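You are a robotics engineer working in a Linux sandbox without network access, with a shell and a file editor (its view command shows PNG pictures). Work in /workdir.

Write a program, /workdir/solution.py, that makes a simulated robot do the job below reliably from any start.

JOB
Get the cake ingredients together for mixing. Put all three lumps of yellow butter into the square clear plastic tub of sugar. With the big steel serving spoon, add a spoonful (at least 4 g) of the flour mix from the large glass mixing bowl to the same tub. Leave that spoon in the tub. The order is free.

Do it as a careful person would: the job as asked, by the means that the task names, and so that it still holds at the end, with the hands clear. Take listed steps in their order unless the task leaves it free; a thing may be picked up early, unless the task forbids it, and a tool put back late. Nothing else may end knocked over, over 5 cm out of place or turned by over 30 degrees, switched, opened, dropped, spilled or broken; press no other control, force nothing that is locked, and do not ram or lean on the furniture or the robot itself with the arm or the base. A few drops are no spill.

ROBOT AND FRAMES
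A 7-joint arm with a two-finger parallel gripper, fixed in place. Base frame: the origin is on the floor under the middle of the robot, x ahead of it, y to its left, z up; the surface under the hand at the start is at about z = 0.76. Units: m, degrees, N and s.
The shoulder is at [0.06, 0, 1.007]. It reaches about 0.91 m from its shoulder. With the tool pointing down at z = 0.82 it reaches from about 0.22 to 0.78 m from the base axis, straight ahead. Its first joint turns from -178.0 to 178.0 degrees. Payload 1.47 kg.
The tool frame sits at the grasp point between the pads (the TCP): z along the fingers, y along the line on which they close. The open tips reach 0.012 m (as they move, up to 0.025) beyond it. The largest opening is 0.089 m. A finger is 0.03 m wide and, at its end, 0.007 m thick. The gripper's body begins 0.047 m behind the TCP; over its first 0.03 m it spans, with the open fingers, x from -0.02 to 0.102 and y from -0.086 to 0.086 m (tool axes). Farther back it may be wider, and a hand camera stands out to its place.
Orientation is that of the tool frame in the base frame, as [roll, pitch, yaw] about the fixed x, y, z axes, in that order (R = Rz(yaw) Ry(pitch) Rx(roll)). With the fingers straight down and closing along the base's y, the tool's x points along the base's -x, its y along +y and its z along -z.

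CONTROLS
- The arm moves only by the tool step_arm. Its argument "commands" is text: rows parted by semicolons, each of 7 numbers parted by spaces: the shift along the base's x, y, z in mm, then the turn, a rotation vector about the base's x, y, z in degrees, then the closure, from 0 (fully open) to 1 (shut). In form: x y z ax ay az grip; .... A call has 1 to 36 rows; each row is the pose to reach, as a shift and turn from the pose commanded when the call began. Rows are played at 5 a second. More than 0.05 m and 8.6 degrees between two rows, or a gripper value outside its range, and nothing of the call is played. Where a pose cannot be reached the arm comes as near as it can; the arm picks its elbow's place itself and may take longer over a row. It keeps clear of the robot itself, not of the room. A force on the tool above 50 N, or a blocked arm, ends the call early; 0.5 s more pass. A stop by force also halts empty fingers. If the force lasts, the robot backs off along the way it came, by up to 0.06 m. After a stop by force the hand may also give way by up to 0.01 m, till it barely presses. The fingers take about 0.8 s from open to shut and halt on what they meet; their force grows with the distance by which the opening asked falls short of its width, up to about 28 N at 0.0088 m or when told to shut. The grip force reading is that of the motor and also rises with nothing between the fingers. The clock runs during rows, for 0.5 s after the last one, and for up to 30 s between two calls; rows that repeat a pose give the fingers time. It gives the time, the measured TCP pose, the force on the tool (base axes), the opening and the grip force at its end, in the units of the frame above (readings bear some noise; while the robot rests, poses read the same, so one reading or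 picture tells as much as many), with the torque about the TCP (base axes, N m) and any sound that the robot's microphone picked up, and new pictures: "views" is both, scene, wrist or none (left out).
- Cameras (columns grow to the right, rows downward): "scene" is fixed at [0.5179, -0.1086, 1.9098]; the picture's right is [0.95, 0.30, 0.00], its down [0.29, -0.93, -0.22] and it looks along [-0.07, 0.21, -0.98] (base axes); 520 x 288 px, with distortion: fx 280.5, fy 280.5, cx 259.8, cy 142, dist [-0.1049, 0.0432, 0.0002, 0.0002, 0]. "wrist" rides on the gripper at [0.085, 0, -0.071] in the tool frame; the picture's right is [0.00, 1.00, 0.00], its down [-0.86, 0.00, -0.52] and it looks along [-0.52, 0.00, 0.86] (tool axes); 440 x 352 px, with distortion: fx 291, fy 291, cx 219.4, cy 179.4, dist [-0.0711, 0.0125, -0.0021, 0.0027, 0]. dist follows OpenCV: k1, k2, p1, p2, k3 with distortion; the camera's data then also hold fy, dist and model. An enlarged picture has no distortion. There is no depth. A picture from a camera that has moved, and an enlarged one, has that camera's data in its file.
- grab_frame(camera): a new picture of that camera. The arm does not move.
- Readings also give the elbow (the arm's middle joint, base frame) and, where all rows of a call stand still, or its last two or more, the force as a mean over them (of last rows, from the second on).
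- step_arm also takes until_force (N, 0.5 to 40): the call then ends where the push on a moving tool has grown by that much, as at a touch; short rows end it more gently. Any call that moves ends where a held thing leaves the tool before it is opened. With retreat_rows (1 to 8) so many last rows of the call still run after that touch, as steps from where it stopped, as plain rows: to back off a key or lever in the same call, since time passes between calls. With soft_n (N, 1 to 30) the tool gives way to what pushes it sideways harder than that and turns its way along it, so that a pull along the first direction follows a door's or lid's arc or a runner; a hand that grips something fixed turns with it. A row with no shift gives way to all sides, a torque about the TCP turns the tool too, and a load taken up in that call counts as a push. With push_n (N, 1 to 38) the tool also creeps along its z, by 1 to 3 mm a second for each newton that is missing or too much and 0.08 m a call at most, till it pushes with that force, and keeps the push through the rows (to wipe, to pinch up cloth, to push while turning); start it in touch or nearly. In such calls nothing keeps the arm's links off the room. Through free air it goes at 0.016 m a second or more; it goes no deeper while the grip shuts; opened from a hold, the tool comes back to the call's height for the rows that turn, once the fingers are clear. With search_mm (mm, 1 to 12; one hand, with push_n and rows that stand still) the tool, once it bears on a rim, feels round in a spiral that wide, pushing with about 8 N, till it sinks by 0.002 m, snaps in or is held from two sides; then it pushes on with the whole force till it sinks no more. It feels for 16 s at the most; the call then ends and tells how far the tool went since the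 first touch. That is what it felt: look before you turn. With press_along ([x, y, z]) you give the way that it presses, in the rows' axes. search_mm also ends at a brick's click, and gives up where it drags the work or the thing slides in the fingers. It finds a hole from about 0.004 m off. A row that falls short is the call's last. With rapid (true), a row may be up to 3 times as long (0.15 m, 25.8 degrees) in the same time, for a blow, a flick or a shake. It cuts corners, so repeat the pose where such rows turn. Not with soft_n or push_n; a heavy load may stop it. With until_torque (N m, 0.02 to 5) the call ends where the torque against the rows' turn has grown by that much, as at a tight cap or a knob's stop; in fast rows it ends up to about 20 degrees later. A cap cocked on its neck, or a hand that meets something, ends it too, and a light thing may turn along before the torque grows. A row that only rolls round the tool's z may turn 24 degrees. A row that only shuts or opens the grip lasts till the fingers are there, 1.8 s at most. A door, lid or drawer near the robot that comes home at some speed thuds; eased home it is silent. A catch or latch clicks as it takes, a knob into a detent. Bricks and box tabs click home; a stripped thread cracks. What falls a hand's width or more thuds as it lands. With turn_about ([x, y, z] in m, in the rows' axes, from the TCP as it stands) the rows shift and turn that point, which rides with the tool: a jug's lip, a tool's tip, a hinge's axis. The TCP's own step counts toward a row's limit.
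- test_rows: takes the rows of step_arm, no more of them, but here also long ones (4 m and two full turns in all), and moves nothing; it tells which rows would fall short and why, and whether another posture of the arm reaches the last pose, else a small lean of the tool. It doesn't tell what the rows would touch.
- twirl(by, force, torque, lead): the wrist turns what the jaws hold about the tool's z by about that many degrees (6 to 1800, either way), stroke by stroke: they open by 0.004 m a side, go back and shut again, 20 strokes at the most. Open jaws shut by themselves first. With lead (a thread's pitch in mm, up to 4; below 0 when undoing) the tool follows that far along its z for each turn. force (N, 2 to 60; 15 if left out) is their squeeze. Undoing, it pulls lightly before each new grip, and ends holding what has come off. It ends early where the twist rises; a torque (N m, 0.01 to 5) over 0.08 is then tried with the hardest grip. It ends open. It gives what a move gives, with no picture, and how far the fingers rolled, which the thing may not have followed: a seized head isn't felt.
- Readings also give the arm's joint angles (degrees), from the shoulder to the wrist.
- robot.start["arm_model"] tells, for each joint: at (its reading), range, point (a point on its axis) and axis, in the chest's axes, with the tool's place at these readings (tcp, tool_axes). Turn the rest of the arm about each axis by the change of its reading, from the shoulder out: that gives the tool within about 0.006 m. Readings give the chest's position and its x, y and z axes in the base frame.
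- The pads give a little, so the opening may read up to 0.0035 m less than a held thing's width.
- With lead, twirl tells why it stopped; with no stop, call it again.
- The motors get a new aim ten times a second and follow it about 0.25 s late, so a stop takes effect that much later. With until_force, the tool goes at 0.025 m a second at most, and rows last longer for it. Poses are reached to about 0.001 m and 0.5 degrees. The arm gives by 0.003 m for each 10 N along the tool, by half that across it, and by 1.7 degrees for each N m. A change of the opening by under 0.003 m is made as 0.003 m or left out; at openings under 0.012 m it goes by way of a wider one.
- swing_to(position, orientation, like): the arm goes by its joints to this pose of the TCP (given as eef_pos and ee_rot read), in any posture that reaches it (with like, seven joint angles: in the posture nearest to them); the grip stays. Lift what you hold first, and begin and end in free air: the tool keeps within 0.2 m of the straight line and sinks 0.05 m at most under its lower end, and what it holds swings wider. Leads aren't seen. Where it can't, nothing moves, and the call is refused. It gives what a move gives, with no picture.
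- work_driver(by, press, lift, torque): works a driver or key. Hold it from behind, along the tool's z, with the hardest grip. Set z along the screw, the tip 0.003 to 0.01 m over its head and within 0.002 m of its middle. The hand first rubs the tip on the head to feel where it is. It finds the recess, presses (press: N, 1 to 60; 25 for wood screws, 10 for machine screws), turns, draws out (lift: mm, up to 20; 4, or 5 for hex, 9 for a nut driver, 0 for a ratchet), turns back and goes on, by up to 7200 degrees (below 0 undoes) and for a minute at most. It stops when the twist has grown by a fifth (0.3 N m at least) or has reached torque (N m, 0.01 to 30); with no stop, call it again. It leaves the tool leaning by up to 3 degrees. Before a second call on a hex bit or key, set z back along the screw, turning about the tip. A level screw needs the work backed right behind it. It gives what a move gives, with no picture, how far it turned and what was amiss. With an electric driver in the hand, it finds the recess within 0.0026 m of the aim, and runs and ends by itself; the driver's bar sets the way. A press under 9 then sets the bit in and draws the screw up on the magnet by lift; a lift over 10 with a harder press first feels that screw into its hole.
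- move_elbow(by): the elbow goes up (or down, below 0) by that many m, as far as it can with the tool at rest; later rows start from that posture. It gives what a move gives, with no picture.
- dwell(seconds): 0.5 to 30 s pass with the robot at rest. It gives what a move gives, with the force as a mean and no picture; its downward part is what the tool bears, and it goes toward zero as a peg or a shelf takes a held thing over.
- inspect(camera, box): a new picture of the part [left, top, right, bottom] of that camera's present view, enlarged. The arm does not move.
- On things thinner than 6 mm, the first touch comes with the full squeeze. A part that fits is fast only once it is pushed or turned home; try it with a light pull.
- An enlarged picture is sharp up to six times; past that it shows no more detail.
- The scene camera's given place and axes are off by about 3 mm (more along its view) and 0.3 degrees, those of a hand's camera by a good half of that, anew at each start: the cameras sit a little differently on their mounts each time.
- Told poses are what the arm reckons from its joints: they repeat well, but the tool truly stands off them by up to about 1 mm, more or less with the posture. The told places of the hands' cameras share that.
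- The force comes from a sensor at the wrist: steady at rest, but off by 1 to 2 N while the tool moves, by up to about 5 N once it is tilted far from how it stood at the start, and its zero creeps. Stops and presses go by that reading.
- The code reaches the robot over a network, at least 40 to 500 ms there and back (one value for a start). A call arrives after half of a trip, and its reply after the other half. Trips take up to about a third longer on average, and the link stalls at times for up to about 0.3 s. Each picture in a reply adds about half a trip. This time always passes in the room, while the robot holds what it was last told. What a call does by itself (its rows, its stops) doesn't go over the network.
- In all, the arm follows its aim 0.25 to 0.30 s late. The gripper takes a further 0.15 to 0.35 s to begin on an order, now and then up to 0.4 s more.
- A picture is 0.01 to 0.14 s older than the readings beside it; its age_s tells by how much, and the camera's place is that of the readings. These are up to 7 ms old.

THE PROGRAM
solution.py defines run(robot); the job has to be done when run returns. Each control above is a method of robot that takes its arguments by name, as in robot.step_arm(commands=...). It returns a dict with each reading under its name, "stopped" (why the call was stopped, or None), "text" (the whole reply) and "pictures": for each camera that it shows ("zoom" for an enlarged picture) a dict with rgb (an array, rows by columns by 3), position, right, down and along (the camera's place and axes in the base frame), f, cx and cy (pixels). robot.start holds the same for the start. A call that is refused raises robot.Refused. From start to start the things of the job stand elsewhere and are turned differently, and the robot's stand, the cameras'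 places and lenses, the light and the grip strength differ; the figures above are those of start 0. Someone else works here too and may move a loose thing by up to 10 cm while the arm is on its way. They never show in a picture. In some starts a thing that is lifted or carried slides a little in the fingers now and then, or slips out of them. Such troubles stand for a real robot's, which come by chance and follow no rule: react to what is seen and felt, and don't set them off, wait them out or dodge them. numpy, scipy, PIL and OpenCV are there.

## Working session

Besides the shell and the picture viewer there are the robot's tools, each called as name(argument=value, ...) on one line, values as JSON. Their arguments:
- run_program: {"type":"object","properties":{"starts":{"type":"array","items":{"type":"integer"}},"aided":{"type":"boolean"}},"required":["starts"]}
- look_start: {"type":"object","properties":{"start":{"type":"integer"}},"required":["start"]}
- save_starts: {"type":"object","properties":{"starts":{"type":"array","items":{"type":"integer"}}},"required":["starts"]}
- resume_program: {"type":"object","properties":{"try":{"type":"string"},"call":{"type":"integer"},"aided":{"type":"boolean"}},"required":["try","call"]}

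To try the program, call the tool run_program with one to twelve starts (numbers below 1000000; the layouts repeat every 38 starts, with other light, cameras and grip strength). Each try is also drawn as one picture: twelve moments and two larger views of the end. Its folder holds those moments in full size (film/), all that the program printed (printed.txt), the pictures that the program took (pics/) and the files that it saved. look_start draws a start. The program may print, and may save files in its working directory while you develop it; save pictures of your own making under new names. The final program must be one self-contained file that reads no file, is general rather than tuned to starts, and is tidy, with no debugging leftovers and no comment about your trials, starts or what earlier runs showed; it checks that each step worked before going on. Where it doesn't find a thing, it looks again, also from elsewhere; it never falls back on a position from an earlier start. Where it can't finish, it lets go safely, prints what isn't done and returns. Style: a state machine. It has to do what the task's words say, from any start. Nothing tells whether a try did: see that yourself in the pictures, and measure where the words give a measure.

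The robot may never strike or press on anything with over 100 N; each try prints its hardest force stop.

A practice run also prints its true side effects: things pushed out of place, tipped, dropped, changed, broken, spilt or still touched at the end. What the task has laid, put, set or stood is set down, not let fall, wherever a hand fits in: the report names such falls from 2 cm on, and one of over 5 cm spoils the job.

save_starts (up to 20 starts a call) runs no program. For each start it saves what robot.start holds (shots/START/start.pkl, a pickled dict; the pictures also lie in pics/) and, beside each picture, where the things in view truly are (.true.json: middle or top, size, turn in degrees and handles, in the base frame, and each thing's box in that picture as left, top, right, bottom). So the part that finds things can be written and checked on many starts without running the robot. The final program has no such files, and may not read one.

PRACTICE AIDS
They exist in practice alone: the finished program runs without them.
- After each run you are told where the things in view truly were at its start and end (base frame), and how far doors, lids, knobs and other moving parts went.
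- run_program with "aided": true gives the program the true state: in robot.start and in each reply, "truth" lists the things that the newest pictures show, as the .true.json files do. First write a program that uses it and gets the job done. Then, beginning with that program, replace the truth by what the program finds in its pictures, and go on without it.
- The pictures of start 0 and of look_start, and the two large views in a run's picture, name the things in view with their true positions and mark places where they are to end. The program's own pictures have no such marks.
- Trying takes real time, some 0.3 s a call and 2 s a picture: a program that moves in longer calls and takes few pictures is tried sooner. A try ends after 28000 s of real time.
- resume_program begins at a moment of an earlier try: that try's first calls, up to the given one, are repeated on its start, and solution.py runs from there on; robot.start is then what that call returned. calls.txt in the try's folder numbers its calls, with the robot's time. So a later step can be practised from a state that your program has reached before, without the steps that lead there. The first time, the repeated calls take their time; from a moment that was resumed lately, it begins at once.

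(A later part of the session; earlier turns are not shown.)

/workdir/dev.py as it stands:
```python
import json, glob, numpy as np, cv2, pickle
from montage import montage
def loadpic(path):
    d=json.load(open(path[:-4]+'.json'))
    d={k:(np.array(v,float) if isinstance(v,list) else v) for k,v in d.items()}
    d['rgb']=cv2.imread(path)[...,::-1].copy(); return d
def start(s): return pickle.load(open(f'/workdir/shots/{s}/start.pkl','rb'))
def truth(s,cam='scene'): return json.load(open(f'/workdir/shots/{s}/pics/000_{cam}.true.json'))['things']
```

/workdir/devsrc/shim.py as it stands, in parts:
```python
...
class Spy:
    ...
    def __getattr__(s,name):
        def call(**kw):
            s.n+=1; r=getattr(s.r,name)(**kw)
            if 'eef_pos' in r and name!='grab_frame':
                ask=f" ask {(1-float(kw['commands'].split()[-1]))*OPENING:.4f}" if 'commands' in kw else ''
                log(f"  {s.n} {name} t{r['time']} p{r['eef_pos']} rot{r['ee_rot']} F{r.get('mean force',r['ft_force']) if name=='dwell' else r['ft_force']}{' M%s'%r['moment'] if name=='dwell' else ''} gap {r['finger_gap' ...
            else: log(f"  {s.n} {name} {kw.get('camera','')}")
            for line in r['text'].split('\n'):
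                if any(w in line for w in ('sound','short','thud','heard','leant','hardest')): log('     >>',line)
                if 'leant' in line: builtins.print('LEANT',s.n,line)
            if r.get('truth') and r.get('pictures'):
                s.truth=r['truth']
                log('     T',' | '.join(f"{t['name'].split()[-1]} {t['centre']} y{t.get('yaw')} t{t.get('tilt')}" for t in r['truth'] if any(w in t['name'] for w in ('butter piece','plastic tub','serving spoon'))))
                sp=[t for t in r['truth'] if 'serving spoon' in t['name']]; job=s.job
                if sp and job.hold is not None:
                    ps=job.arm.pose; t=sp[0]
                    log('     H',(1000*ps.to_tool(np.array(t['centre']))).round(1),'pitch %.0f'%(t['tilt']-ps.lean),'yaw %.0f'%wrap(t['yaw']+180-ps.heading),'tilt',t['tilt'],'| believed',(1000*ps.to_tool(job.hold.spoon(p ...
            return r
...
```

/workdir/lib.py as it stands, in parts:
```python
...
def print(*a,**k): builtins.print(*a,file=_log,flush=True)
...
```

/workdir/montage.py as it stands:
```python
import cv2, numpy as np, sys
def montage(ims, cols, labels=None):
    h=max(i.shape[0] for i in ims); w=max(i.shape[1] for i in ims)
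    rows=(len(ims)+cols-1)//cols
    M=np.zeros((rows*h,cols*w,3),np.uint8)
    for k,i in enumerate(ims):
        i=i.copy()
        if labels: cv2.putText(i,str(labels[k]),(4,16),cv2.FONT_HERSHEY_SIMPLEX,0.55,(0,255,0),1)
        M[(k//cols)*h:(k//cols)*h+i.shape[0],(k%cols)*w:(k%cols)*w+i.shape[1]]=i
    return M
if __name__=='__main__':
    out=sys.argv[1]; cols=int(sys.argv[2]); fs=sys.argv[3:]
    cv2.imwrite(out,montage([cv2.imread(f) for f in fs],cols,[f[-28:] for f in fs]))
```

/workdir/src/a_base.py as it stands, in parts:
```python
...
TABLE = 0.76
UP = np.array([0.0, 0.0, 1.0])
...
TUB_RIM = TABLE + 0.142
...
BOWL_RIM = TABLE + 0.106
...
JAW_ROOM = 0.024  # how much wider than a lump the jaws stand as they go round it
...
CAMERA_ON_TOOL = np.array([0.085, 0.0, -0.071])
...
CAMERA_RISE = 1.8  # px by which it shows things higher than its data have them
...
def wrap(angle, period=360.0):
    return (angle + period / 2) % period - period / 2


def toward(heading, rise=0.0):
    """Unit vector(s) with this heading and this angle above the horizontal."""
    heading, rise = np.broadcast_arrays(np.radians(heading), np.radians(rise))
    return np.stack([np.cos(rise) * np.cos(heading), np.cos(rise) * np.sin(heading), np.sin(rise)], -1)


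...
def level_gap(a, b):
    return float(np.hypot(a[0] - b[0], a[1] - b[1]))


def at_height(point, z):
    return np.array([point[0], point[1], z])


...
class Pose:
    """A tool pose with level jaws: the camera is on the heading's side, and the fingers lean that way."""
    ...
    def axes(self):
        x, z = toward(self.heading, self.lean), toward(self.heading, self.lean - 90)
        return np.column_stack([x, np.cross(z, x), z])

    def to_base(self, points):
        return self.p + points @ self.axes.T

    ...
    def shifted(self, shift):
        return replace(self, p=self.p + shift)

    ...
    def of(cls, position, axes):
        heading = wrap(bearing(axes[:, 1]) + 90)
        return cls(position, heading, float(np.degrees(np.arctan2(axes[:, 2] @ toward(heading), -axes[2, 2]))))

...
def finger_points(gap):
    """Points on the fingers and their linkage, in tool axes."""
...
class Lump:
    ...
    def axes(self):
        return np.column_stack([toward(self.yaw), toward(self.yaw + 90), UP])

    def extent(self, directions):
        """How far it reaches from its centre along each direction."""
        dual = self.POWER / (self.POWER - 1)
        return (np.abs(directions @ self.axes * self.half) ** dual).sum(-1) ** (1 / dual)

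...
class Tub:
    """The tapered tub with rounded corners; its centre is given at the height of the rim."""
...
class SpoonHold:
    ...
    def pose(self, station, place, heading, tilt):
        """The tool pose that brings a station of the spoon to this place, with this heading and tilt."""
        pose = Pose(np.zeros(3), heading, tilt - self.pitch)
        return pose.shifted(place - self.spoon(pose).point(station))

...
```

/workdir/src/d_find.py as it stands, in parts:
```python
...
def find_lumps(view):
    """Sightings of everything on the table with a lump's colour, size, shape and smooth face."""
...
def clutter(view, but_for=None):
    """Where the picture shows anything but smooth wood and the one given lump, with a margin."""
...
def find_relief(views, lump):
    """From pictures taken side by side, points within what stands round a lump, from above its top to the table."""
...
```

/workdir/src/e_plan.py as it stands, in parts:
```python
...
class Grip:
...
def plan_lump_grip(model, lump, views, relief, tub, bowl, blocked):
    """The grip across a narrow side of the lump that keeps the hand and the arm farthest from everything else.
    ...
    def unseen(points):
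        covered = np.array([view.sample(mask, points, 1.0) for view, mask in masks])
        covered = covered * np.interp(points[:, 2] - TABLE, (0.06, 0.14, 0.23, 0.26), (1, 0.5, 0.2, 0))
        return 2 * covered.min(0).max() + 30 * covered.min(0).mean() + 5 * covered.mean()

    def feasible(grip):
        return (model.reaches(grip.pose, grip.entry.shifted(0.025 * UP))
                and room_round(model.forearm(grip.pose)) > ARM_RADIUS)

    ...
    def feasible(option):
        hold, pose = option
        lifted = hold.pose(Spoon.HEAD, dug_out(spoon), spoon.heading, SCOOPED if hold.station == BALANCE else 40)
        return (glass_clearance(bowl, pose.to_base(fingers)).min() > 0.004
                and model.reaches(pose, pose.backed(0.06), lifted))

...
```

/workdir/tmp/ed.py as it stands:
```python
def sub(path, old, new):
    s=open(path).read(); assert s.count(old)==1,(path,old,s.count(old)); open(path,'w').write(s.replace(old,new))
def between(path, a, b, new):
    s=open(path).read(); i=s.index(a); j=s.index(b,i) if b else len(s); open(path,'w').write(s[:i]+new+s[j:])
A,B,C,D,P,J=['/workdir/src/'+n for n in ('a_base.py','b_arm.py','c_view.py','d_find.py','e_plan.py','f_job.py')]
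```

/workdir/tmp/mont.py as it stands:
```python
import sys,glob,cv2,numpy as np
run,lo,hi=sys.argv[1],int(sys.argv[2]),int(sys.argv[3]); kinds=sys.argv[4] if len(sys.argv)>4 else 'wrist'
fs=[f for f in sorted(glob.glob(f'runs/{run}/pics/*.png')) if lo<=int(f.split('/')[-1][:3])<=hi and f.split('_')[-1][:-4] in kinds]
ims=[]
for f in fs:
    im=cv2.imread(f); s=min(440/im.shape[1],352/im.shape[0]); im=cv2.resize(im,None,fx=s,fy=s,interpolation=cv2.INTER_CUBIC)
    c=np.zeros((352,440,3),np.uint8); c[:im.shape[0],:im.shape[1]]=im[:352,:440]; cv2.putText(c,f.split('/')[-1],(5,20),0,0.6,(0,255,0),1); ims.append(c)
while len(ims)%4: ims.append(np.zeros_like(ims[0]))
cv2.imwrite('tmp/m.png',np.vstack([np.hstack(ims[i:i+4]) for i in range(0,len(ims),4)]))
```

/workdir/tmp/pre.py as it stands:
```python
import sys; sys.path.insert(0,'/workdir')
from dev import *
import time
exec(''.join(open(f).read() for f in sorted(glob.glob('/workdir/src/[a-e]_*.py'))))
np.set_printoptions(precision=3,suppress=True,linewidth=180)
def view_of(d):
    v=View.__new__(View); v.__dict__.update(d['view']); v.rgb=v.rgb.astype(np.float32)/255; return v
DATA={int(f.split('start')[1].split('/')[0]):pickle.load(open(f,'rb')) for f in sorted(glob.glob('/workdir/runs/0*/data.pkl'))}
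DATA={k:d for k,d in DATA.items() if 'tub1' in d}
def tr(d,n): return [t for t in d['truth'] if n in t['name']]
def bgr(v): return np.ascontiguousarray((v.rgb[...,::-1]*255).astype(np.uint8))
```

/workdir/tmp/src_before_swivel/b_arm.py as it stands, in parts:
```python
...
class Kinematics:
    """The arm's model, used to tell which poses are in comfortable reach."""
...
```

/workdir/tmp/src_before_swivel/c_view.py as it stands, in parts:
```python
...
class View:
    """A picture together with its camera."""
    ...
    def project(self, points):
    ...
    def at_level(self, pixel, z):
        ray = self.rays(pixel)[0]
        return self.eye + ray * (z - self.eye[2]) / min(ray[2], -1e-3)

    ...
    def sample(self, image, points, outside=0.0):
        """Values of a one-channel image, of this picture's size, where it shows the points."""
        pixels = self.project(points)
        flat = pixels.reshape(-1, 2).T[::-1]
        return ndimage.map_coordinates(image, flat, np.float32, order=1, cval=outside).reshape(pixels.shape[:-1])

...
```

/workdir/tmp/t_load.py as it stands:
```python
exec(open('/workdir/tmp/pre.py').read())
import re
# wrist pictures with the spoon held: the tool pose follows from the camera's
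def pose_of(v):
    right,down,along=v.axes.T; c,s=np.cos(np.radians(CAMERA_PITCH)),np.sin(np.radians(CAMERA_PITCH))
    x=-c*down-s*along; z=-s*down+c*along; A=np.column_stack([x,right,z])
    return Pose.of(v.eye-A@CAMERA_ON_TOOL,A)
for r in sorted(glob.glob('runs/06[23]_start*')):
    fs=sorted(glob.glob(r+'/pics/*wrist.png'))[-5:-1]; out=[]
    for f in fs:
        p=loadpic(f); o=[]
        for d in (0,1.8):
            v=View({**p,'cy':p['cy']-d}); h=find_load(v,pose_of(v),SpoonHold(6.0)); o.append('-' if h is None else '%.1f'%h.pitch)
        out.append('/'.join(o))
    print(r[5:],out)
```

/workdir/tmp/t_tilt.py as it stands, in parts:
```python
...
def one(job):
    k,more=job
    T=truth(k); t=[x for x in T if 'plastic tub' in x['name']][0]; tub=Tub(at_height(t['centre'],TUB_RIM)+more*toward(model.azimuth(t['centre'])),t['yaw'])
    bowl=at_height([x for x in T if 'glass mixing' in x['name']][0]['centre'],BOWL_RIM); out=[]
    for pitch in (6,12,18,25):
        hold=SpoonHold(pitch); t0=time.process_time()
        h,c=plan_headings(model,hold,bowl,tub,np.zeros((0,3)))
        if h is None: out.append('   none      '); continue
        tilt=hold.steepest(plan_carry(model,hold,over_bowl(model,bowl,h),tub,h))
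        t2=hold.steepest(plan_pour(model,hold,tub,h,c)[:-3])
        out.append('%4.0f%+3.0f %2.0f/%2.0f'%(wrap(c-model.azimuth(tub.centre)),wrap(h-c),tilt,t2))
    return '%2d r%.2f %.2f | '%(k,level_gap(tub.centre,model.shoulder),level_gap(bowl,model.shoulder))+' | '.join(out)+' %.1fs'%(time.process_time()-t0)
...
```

View /workdir/tmp/m_end.png

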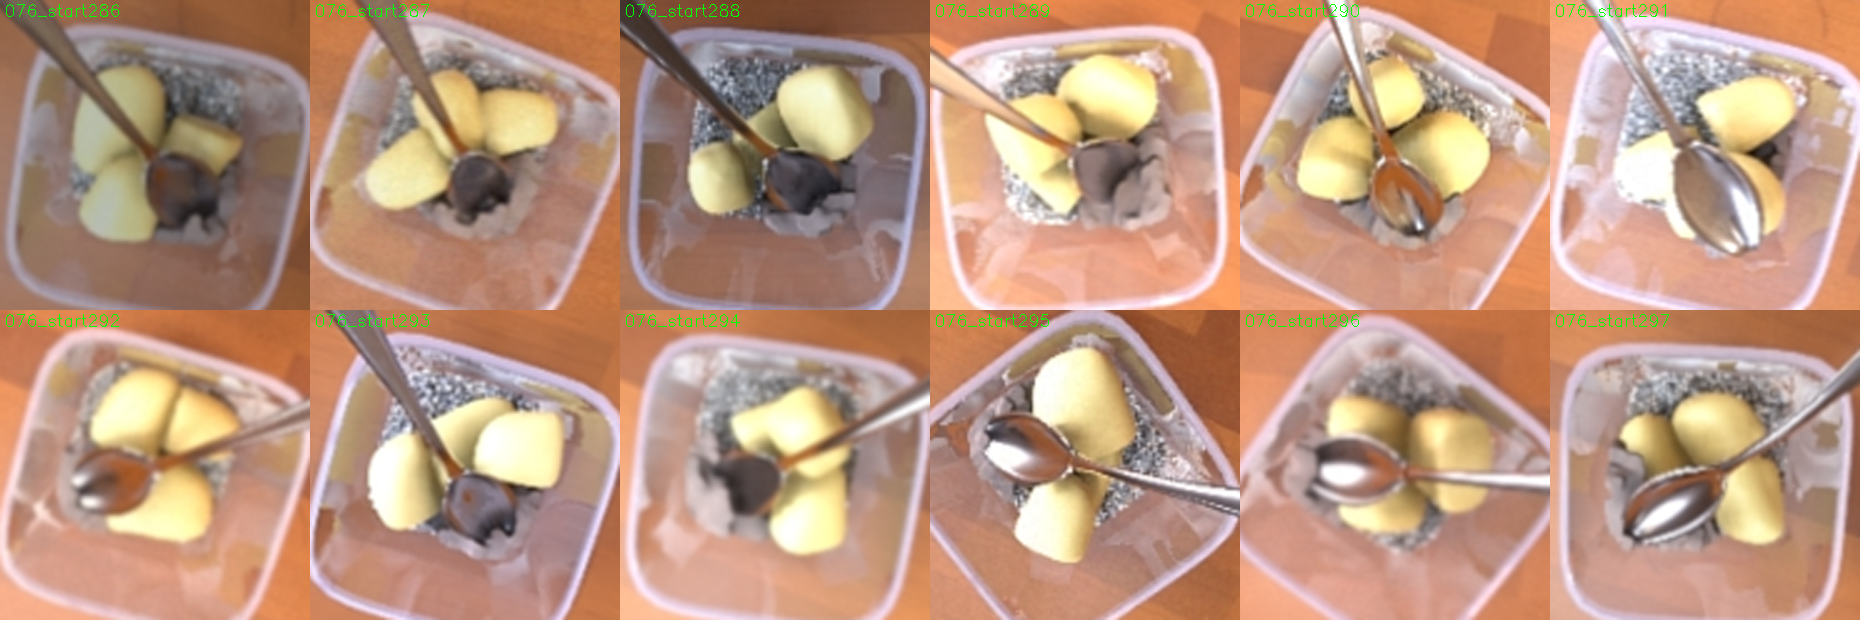

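View /workdir/runs/076_start295/film.png

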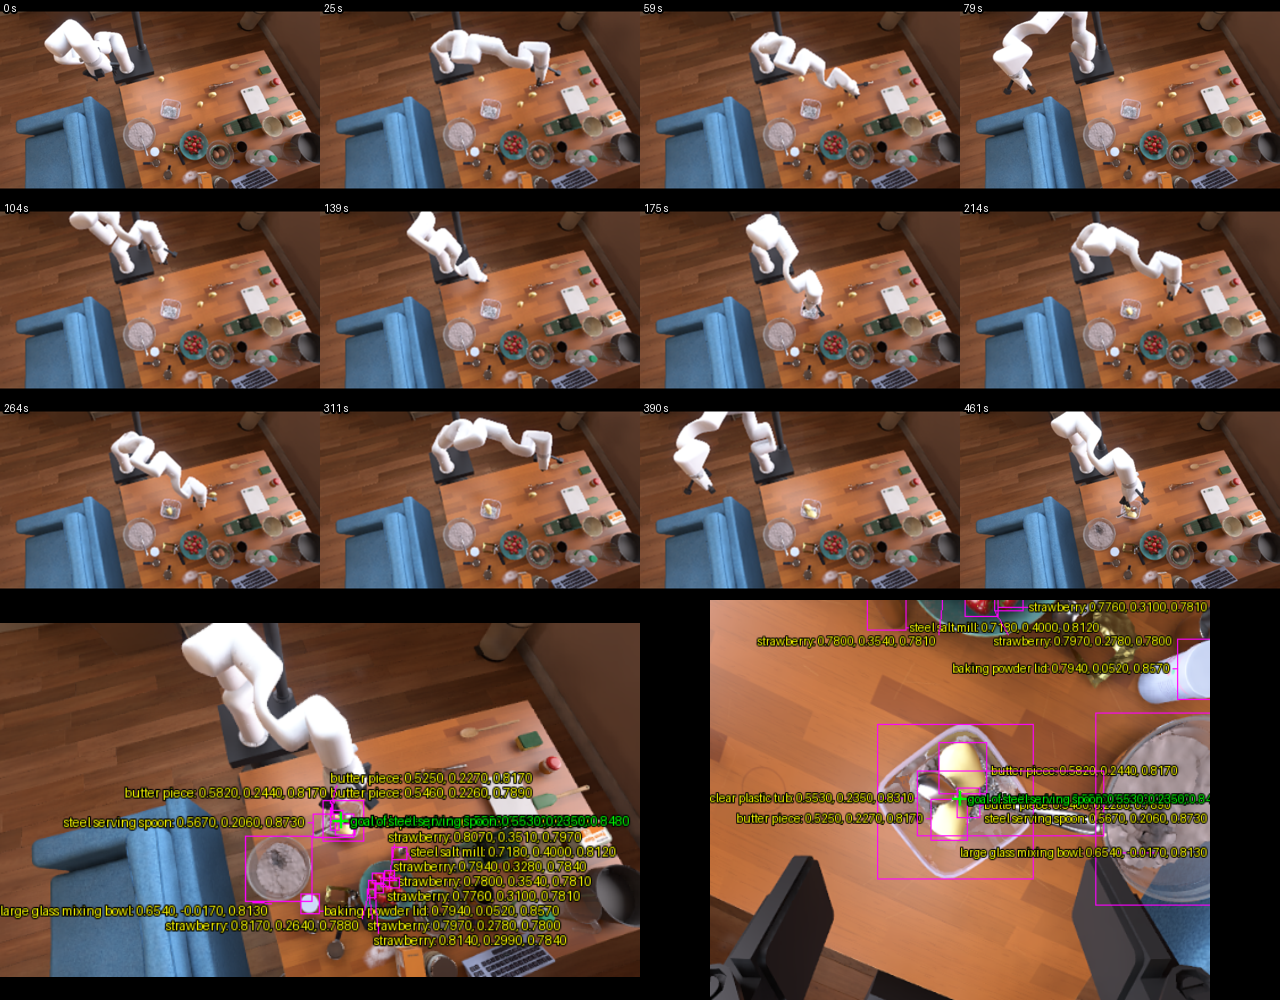

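```bash
cd /workdir; python tmp/mont.py 076_start295 4 43 wrist,scene,zoom; cat runs/076_start295/printed.txt; ls runs/076_start295
```

```text
grip_lump: something was in the hand's way
Done: the butter, a spoonful of flour and the spoon are in the tub.
calls.txt
film
film.png
pics
printed.txt
solution.py
```

View /workdir/tmp/m.png

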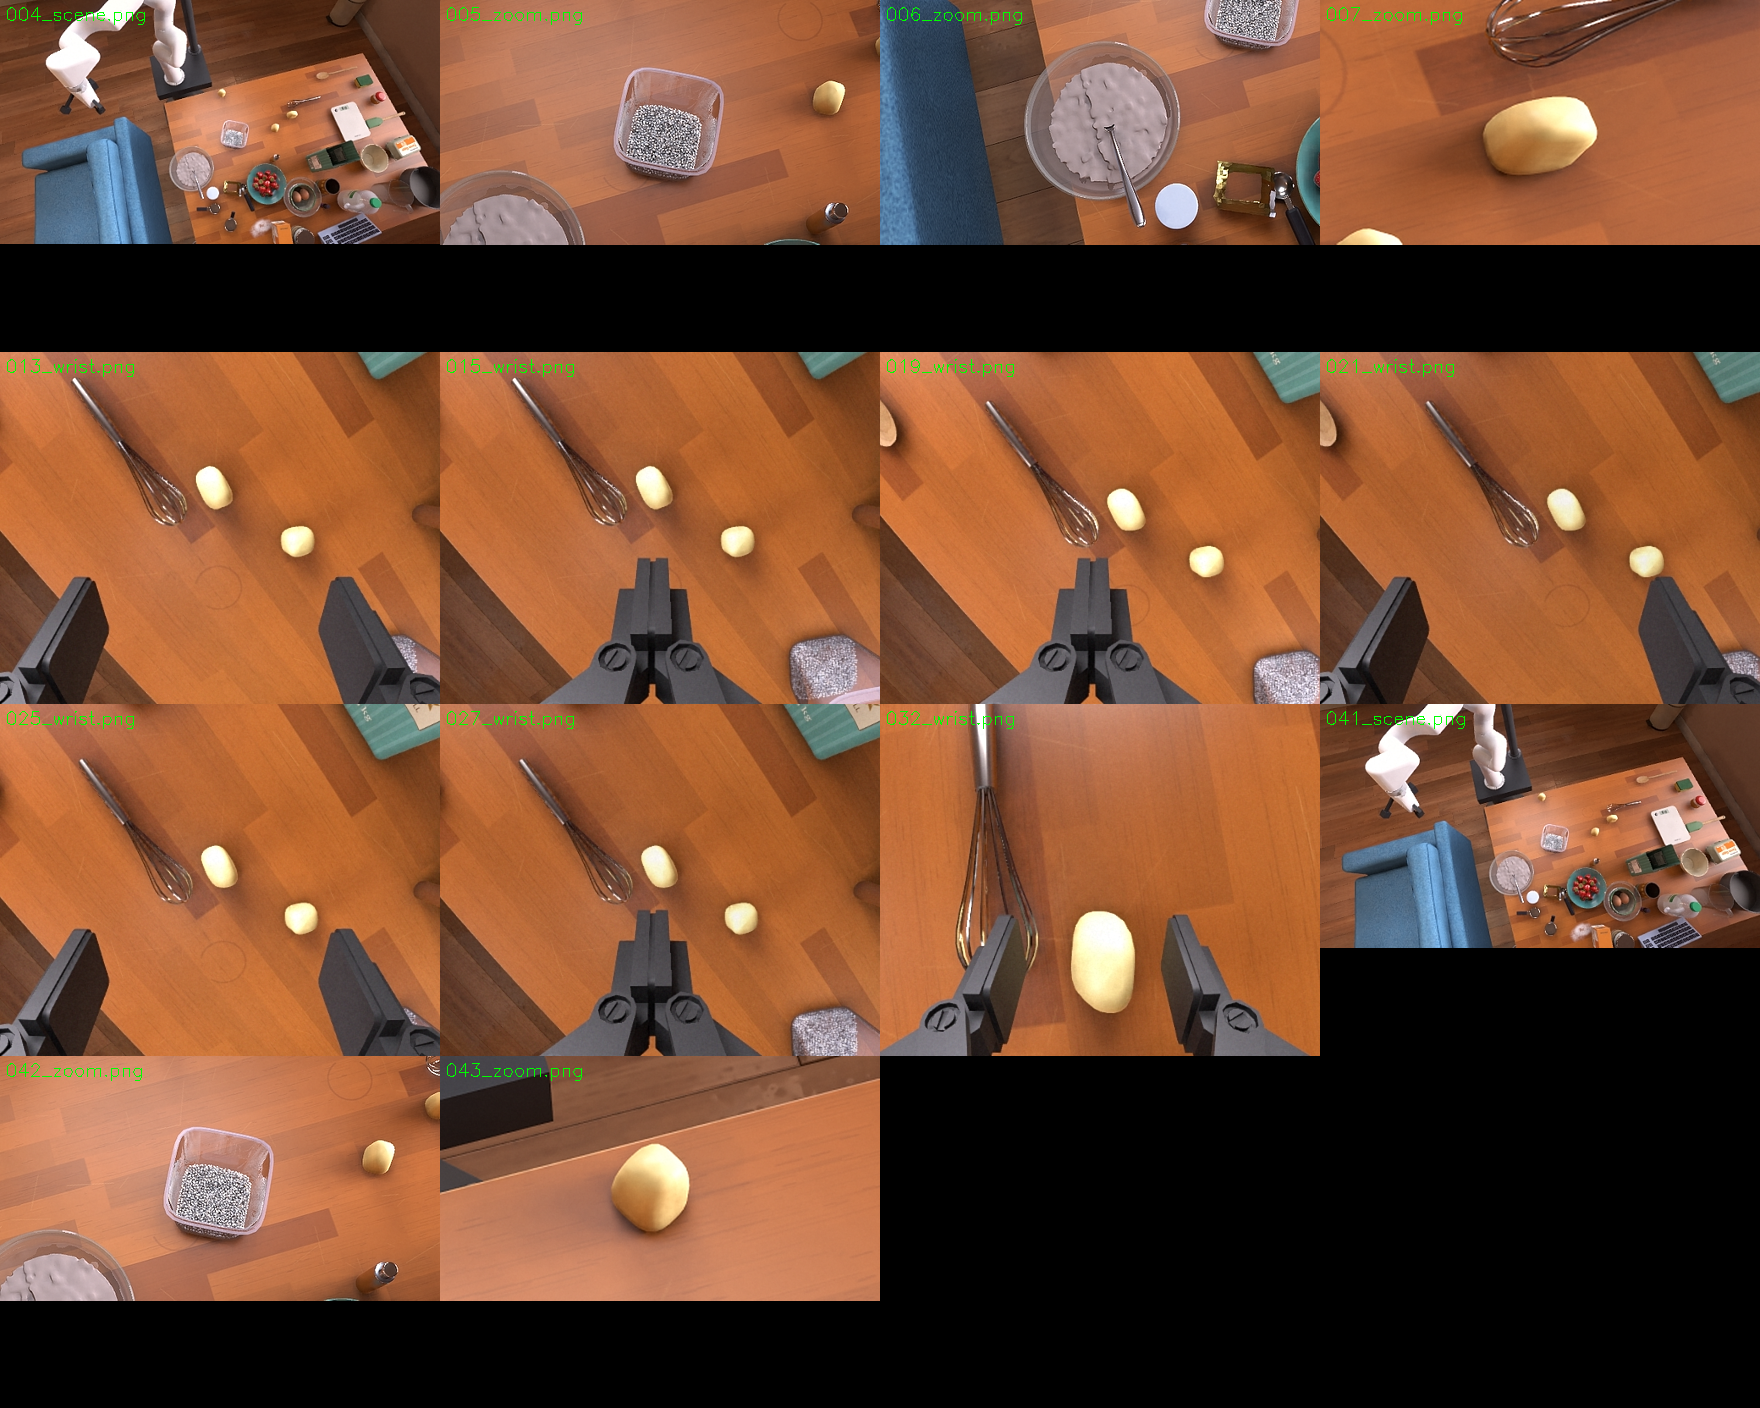

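```bash
cd /workdir; python - <<'E'
import cv2,numpy as np,glob
d='runs/076_start295/pics/'
ims=[cv2.resize(cv2.imread(d+f'{n}_scene.png')[85:165,310:410],None,fx=3.52,fy=3.52,interpolation=cv2.INTER_CUBIC)[:280,:352] for n in ('004','041','109','167','222')]
top=np.hstack(ims)
w=[cv2.imread(d+f'{n}_wrist.png') for n in ('116','187','193','195')]
cv2.imwrite('tmp/m.png',np.vstack([top,np.hstack(w)]))
E
```

```text
(no output)
```

View /workdir/tmp/m.png

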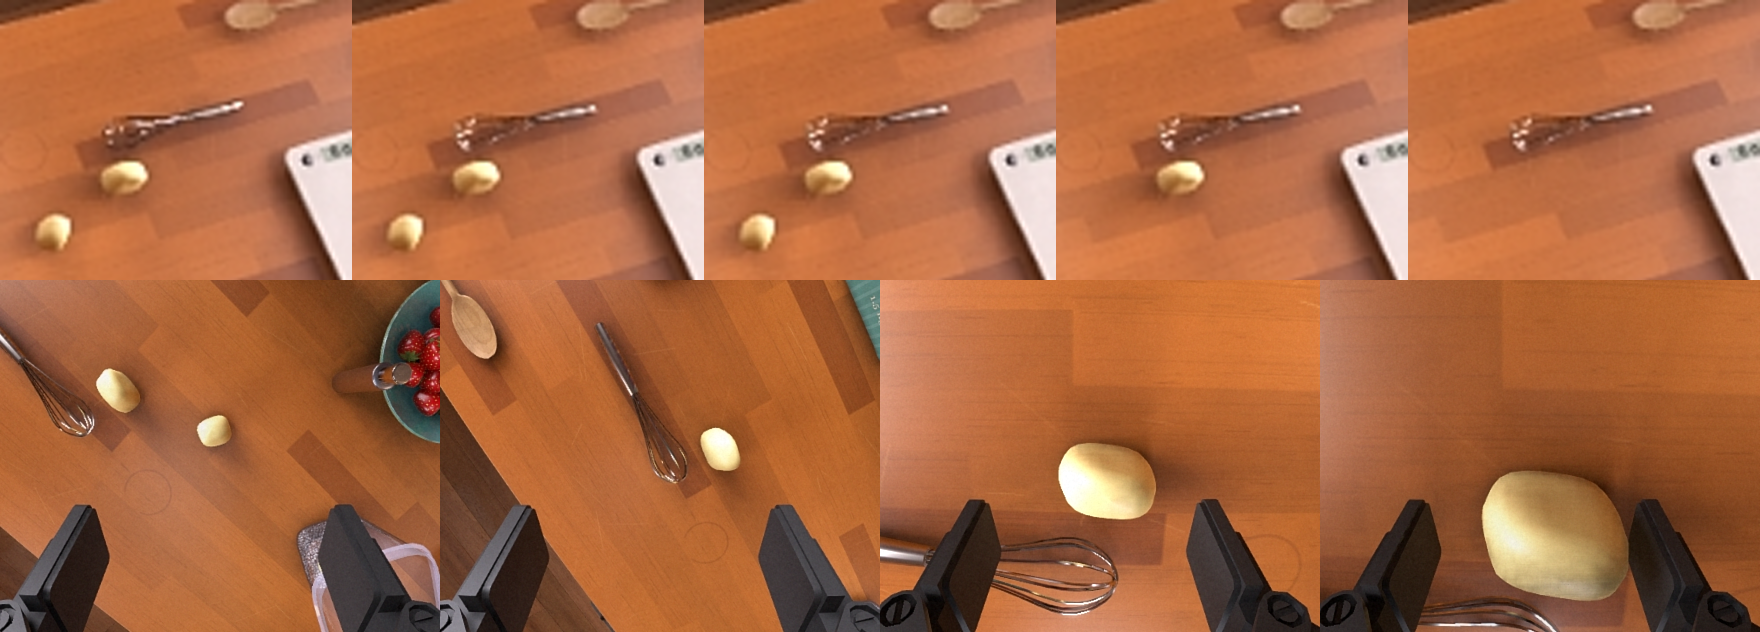

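```bash
cd /workdir; grep -n "def loadpic" -A14 dev.py lib.py | head -30; ls tmp/*.py | tr '\n' ' '; cat > tmp/t_whisk.py <<'E'
exec(open('/workdir/tmp/pre.py').read())
def past(d,a,b):
    parts=[]
    for n in (a,b):
        p=loadpic(f'{d}/pics/{n:03d}_wrist.png'); v=View({**p,'cy':p['cy']-CAMERA_RISE})
        shut=v.rgb[330,200:240].mean()<0.33 and abs(v.rgb[330,205,0]-v.rgb[330,205,2])<0.08
        aside=np.abs(np.arange(v.size[0])-v.matrix[0,2])[:,None]/v.f
        parts.append(v.rgb*(aside>0.32 if shut else aside<0.37))
    v.rgb=np.maximum(*parts); return v
d='runs/076_start295'
views=[past(d,13,15),past(d,19,21),past(d,25,27)]; scene=View(loadpic(d+'/pics/004_scene.png'))
model=Kinematics(pickle.load(open('shots/0/start.pkl','rb')))
tub=Tub(np.array([0.553,0.233,0.902]),62.0); bowl=np.array([0.654,-0.017,0.866])
lump=min(find_lumps(views[-1]),key=lambda o:level_gap(o.centre,[0.509,0.6])).lump(); print(lump)
relief=find_relief(views,lump); print(len(relief), (np.linalg.norm((relief-lump.centre)[:,:2],axis=1)<0.09).sum())
_ch=cheapest
def cheapest(options,feasible,what):
    seen=set()
    for c,o in sorted(options,key=lambda p:p[0]):
        k=round(o.pose.heading)
        if k in seen or not feasible(o): continue
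        seen.add(k); print('%.2f h %.0f lean %.0f w %.3f'%(c,o.pose.heading,o.pose.lean,o.width))
        if len(seen)>9: break
    return _ch(options,feasible,what)
g=plan_lump_grip(model,lump,[scene,views[-1]],relief,tub,bowl,[])
ims=[]
for v in (scene,views[-1]):
    m=clutter(v,lump); im=bgr(v); im[m>0.5]=im[m>0.5]//2+np.array([100,0,0],np.uint8)
    s=8 if v is scene else 3; c=v.project(lump.centre).astype(int); r=600//s//2
    im=cv2.resize(im,None,fx=s,fy=s,interpolation=cv2.INTER_NEAREST)
    P=g.pose.to_base(finger_points(g.width+JAW_ROOM)); P=P[P[:,2]<TABLE+0.06]
    for p in v.project(P): cv2.circle(im,tuple(((p+0.5)*s).astype(int)),2,(0,255,0),-1)
    for p in v.project(relief[relief[:,2]>TABLE+0.02]): cv2.circle(im,tuple(((p+0.5)*s).astype(int)),1,(0,0,255),-1)
    ims.append(im[(c[1]-r)*s:(c[1]+r)*s,(c[0]-r)*s:(c[0]+r)*s][:590,:590])
cv2.imwrite('tmp/m.png',np.hstack(ims))
E
python tmp/t_whisk.py
```

```text
dev.py:3:def loadpic(path):
dev.py-4-    d=json.load(open(path[:-4]+'.json'))
dev.py-5-    d={k:(np.array(v,float) if isinstance(v,list) else v) for k,v in d.items()}
dev.py-6-    d['rgb']=cv2.imread(path)[...,::-1].copy(); return d
dev.py-7-def start(s): return pickle.load(open(f'/workdir/shots/{s}/start.pkl','rb'))
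dev.py-8-def truth(s,cam='scene'): return json.load(open(f'/workdir/shots/{s}/pics/000_{cam}.true.json'))['things']
tmp/b1.py tmp/c1.py tmp/col.py tmp/col2.py tmp/dropset.py tmp/e1.py tmp/e2.py tmp/e3.py tmp/e30.py tmp/e31.py tmp/e4.py tmp/e5.py tmp/e_plan_old.py tmp/ed.py tmp/endpics.py tmp/evalset.py tmp/evalview.py tmp/final_041.py tmp/final_059.py tmp/final_061.py tmp/final_065.py tmp/final_076.py tmp/grips.py tmp/h1.py tmp/h2.py tmp/h3.py tmp/holdset.py tmp/lumppics.py tmp/mkset.py tmp/mont.py tmp/near.py tmp/plan_test.py tmp/pre.py tmp/r1.py tmp/show.py tmp/sil.py tmp/sp.py tmp/st.py tmp/st2.py tmp/st3.py tmp/st4.py tmp/t10.py tmp/t11.py tmp/t12.py tmp/t13.py tmp/t14.py tmp/t15.py tmp/t153.py tmp/t155.py tmp/t157.py tmp/t16.py tmp/t17.py tmp/t18.py tmp/t19.py tmp/t2.py tmp/t3.py tmp/t30.py tmp/t31.py tmp/t32.py tmp/t33.py tmp/t34.py tmp/t35.py tmp/t36.py tmp/t37.py tmp/t38.py tmp/t39.py tmp/t4.py tmp/t5.py tmp/t6.py tmp/t7.py tmp/t8.py tmp/t9.py tmp/t_200.py tmp/t_234.py tmp/t_234b.py tmp/t_31.py tmp/t_arc.py tmp/t_bag.py tmp/t_bias.py tmp/t_bias2.py tmp/t_bias3.py tmp/t_bowl.py tmp/t_cov.py tmp/t_cram.py tmp/t_crops.py tmp/t_d1.py tmp/t_d2.py tmp/t_d3.py tmp/t_entry.py tmp/t_err.py tmp/t_flip.py tmp/t_head.py tmp/t_heap.py tmp/t_heap2.py tmp/t_hold.py tmp/t_hollow.py tmp/t_hollow2.py tmp/t_load.py tmp/t_load2.py tmp/t_lumps.py tmp/t_past.py tmp/t_plans.py tmp/t_reach.py tmp/t_rel.py tmp/t_rel2.py tmp/t_rel3.py tmp/t_rel4.py tmp/t_rel5.py tmp/t_retry.py tmp/t_ring.py tmp/t_shade.py tmp/t_shade2.py tmp/t_slips.py tmp/t_sq.py tmp/t_sq2.py tmp/t_tilt.py tmp/t_views.py tmp/t_wall.py tmp/t_wb.py tmp/t_wrist.py tmp/tub.py tmp/vis.py tmp/ystat.py Lump(centre=array([0.507, 0.605, 0.789]), yaw=np.float64(82.07892004792213), half=(np.float64(0.026644678995636238), np.float64(0.01791179526578536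), np.float64(0.02877625331528714)))
1045 0
5.52 h 82 lean 35 w 0.036
11.25 h 112 lean 25 w 0.045
11.40 h 367 lean 35 w 0.054
12.28 h 97 lean 25 w 0.040
13.21 h 44 lean 58 w 0.048
13.50 h 187 lean -30 w 0.054
13.70 h 277 lean -15 w 0.040
14.40 h 412 lean 55 w 0.045
14.56 h 427 lean 45 w 0.040
14.63 h 54 lean 58 w 0.045
```

View /workdir/tmp/m.png

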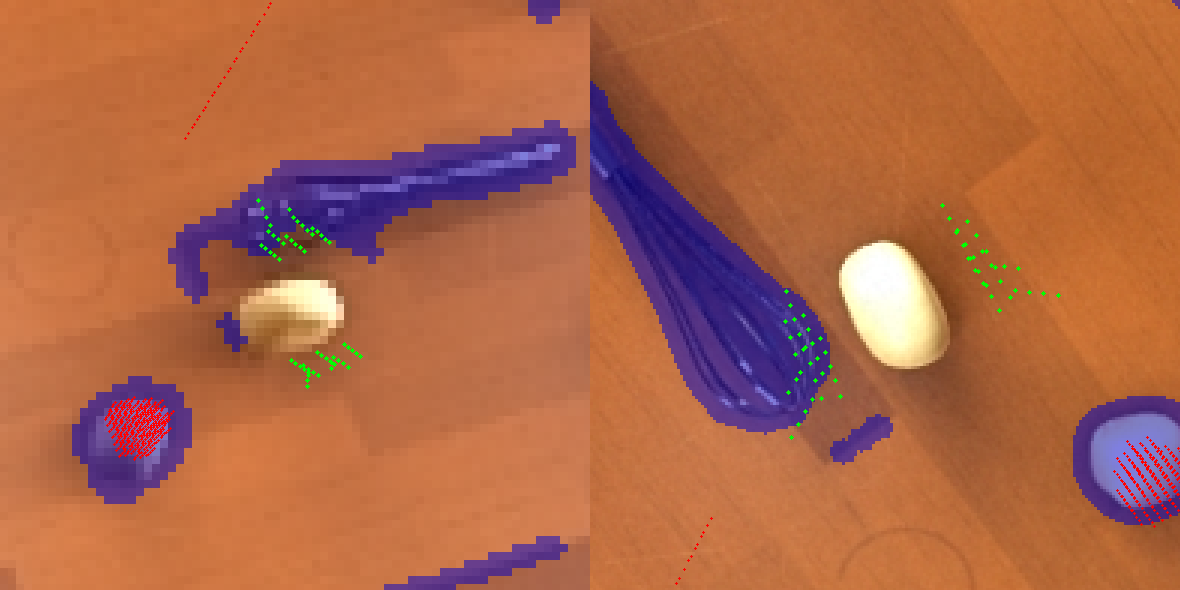

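```bash
cd /workdir; grep -n "def pose_of" -A5 tmp/t_load.py; cat > tmp/approaches.py <<'E'
exec(open('/workdir/tmp/pre.py').read())
import os,re
from multiprocessing import Pool
def pose_of(v):
    y=v.axes[:,0]; along=v.axes[:,2]; down=v.axes[:,1]; c,s=np.cos(np.radians(31.0)),np.sin(np.radians(31.0))
    z=c*along-s*down; x=np.cross(y,z); R=np.column_stack([x,y,z])
    return Pose.of(v.eye-R@CAMERA_ON_TOOL,R)
def wrist(f):
    p=loadpic(f); return View({**p,'cy':p['cy']-CAMERA_RISE})
def past(fa,fb,first_shut):
    parts=[]
    for f,shut in ((fa,first_shut),(fb,not first_shut)):
        v=wrist(f); aside=np.abs(np.arange(v.size[0])-v.matrix[0,2])[:,None]/v.f
        parts.append(v.rgb*(aside>0.32 if shut else aside<0.37))
    v.rgb=np.maximum(*parts); return v
def eye(f): return np.array(json.load(open(f[:-4]+'.json'))['position'])
def sets(pattern):
    out=[]
    for d in sorted(glob.glob('/workdir/runs/'+pattern)):
        fs=sorted(glob.glob(d+'/pics/*.png'))[2:]; scene=None
        for i,f in enumerate(fs):
            if f.endswith('scene.png'): scene=f
            w=fs[i:i+7]
            if scene and len(w)==7 and all(x.endswith('wrist.png') for x in w) and not fs[i-1].endswith('wrist.png'):
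                E=[eye(x) for x in w]
                if all(np.linalg.norm(E[k]-E[k+1])<0.002 for k in (0,2,4)): out.append(dict(scene=scene,w=w,run=d.split('/')[-1]))
    return out
def load(s):
    w=s['w']; a=wrist(w[0]).rgb[300:350,195:245].max(-1).mean(); b=wrist(w[1]).rgb[300:350,195:245].max(-1).mean()
    fs=a<b
    views=[past(w[0],w[1],fs),past(w[2],w[3],not fs),past(w[4],w[5],fs)]
    entry=pose_of(wrist(w[6])); L=find_lumps(views[-1])
    if not L: return None
    mid=views[-1].at_level(views[-1].size/2,TABLE+0.024)
    lump=min(L,key=lambda o:level_gap(o.centre,entry.p)+0.3*level_gap(o.centre,mid)).lump()
    return views,View(loadpic(s['scene'])),lump,entry
E
cat > tmp/t_scan.py <<'E'
exec(open('/workdir/tmp/approaches.py').read())
S=sets('06[1345]_*')+sets('059*')+sets('076*')
def one(i):
    r=load(S[i])
    if r is None: return None
    views,scene,lump,e=r
    width=2*lump.extent(toward(e.heading+90)); P=finger_points(width+JAW_ROOM)
    pose=Pose(lump.centre,e.heading,e.lean); pose=pose.shifted((TABLE+0.005-pose.to_base(np.vstack([P,finger_points(width)]))[:,2].min())*UP)
    P=pose.to_base(P); P=P[P[:,2]<TABLE+0.05]
    c=np.array([v.sample(clutter(v,lump),P,1.0) for v in (scene,views[-1])]).min(0)
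    return c.mean(),width,e.heading,e.lean,lump.centre
if __name__=='__main__':
    print(len(S))
    with Pool(2) as p: R=p.map(one,range(len(S)))
    pickle.dump((S,R),open('tmp/scan.pkl','wb'))
    for s,r in sorted([(s,r) for s,r in zip(S,R) if r],key=lambda x:-x[1][0])[:32]: print(s['run'],int(s['run'].split('start')[1])%38,s['w'][0][-13:-10],'%.2f w %.3f h %.0f l %.0f'%r[:4],r[4])
E
time python tmp/t_scan.py
```

```text
4:def pose_of(v):
5-    right,down,along=v.axes.T; c,s=np.cos(np.radians(CAMERA_PITCH)),np.sin(np.radians(CAMERA_PITCH))
6-    x=-c*down-s*along; z=-s*down+c*along; A=np.column_stack([x,right,z])
7-    return Pose.of(v.eye-A@CAMERA_ON_TOOL,A)
8-for r in sorted(glob.glob('runs/06[23]_start*')):
9-    fs=sorted(glob.glob(r+'/pics/*wrist.png'))[-5:-1]; out=[]
167
064_start264 36 209 0.48 w 0.021 h 21 l 10 [0.458 0.107 0.788]
063_start257 29 077 0.18 w 0.037 h 30 l -30 [0.27  0.252 0.782]
076_start295 29 013 0.17 w 0.036 h 82 l 35 [0.507 0.605 0.789]
065_start277 11 139 0.13 w 0.038 h 0 l 35 [0.696 0.501 0.783]
064_start310 6 139 0.11 w 0.037 h 22 l 58 [0.763 0.285 0.783]
076_start295 29 048 0.10 w 0.042 h 137 l 25 [0.266 0.254 0.782]
076_start288 22 080 0.05 w 0.044 h 4 l 45 [0.707 0.341 0.782]
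063_start250 22 048 0.04 w 0.044 h 8 l 58 [0.71  0.34  0.783]
076_start291 25 064 0.01 w 0.037 h -45 l 15 [0.634 0.313 0.782]
065_start280 14 137 0.01 w 0.038 h 102 l -15 [0.75  0.045 0.783]
063_start250 22 013 0.00 w 0.042 h 35 l 0 [0.674 0.06  0.783]
063_start250 22 121 0.00 w 0.046 h -5 l 25 [0.654 0.122 0.783]
063_start250 22 186 0.00 w 0.056 h -22 l -30 [0.28  0.235 0.79 ]
063_start251 23 012 0.00 w 0.041 h 42 l 0 [0.475 0.515 0.782]
063_start251 23 075 0.00 w 0.036 h 87 l 15 [0.398 0.5   0.79 ]
063_start251 23 136 0.00 w 0.040 h 56 l 35 [0.545 0.558 0.782]
063_start252 24 013 0.00 w 0.036 h 44 l 25 [0.452 0.141 0.782]
063_start252 24 079 0.00 w 0.043 h -35 l -15 [0.345 0.055 0.783]
063_start252 24 138 0.00 w 0.035 h 89 l 15 [0.473 0.326 0.789]
063_start253 25 011 0.00 w 0.039 h 45 l 25 [0.631 0.311 0.781]
063_start253 25 046 0.00 w 0.035 h 57 l -15 [0.354 0.315 0.79 ]
063_start253 25 108 0.00 w 0.037 h 74 l 35 [0.461 0.476 0.784]
063_start253 25 166 0.00 w 0.039 h 151 l -30 [0.674 0.376 0.781]
063_start254 26 012 0.00 w 0.041 h -12 l 15 [0.502 0.363 0.789]
063_start254 26 090 0.00 w 0.037 h 70 l 15 [0.592 0.523 0.782]
063_start254 26 152 0.00 w 0.040 h 7 l 0 [0.395 0.073 0.782]
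063_start255 27 011 0.00 w 0.044 h 91 l 15 [0.431 0.486 0.784]
063_start255 27 087 0.00 w 0.040 h 86 l 15 [0.552 0.387 0.782]
063_start255 27 120 0.00 w 0.041 h 97 l 35 [0.587 0.34  0.782]
063_start255 27 184 0.00 w 0.040 h 14 l 25 [0.515 0.443 0.79 ]
063_start256 28 011 0.00 w 0.054 h 80 l 15 [0.544 0.559 0.789]
063_start256 28 080 0.00 w 0.038 h 9 l 15 [0.628 0.484 0.783]
real	0m25.022s
user	0m44.908s
sys	0m3.329s
```

```bash
cd /workdir; python - <<'E'
exec(open('tmp/ed.py').read())
sub(P,'''        covered = np.array([view.sample(mask, points, 1.0) for view, mask in masks])
        covered = covered * np.interp(points[:, 2] - TABLE, (0.06, 0.14, 0.23, 0.26), (1, 0.5, 0.2, 0))
        return 2 * covered.min(0).max() + 30 * covered.min(0).mean() + 5 * covered.mean()
''','''        heights = points[:, 2] - TABLE
        covered = np.array([view.sample(mask, points, 1.0) for view, mask in masks])
        covered = covered * np.interp(heights, (0.06, 0.14, 0.23, 0.26), (1, 0.5, 0.2, 0))
        in_all = covered.min(0)
        return 2 * in_all.max() + 30 * in_all.mean() + LOWW * in_all[heights < 0.045].mean() + 5 * covered.mean()
''')
E
cat > tmp/t_low.py <<'E'
exec(open('/workdir/tmp/approaches.py').read())
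S,R=pickle.load(open('tmp/scan.pkl','rb'))
T=[(s,r) for s,r in sorted([(s,r) for s,r in zip(S,R) if r],key=lambda x:-x[1][0])[1:9]]
model=Kinematics(pickle.load(open('shots/0/start.pkl','rb')))
def one(i):
    global LOWW
    s,r=T[i]; views,scene,lump,e=load(s); k=int(s['run'].split('start')[1])%38
    d=DATA.get(k) ; tt=[t for t in truth(k) if 'plastic tub' in t['name']][0]; bb=[t for t in truth(k) if 'glass mixing' in t['name']][0]
    tub=Tub(at_height(tt['centre'],TUB_RIM),tt['yaw']); bowl=at_height(bb['centre'],BOWL_RIM)
    relief=find_relief(views,lump); out=[]; v=views[-1]; im=bgr(v); m=clutter(v,lump); im[m>0.5]=im[m>0.5]//4*3+np.array([60,0,0],np.uint8)
    im=cv2.resize(im,None,fx=3,fy=3,interpolation=cv2.INTER_CUBIC)
    for LOWW,col in ((0,(0,0,255)),(80,(0,255,0))):
        g=plan_lump_grip(model,lump,[scene,views[-1]],relief,tub,bowl,[]); out.append('h %.0f l %.0f w %.3f'%(wrap(g.pose.heading),g.pose.lean,g.width))
        Pp=g.pose.to_base(finger_points(g.width+JAW_ROOM)); Pp=Pp[Pp[:,2]<TABLE+0.05]
        for p in v.project(Pp): cv2.circle(im,tuple(((p+0.5)*3).astype(int)),3 if LOWW==0 else 2,col,-1)
    c=np.clip(v.project(lump.centre).astype(int)*3,210,[1320-210,1056-210]); im=im[c[1]-210:c[1]+210,c[0]-210:c[0]+210].copy()
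    cv2.putText(im,s['run'],(5,20),0,0.6,(255,255,255),2)
    return s['run'],out,im
if __name__=='__main__':
    with Pool(2) as p: O=p.map(one,range(len(T)))
    for o in O: print(o[:2])
    cv2.imwrite('tmp/m.png',np.vstack([np.hstack([o[2] for o in O[i:i+4]]) for i in (0,4)]))
E
time python tmp/t_low.py
```

```text
('063_start257', ['h 29 l -30 w 0.037', 'h -1 l -30 w 0.042'])
('076_start295', ['h 82 l 35 w 0.036', 'h 82 l 35 w 0.036'])
('065_start277', ['h 0 l 35 w 0.038', 'h 60 l 25 w 0.045'])
('064_start310', ['h 32 l 58 w 0.037', 'h 32 l 58 w 0.037'])
('076_start295', ['h 137 l 25 w 0.042', 'h 152 l 25 w 0.043'])
('076_start288', ['h 4 l 45 w 0.044', 'h 19 l 55 w 0.043'])
('063_start250', ['h 1 l 45 w 0.044', 'h 8 l 58 w 0.044'])
('076_start291', ['h -45 l 15 w 0.037', 'h -45 l 15 w 0.037'])
real	0m37.611s
user	1m8.548s
sys	0m0.985s
```

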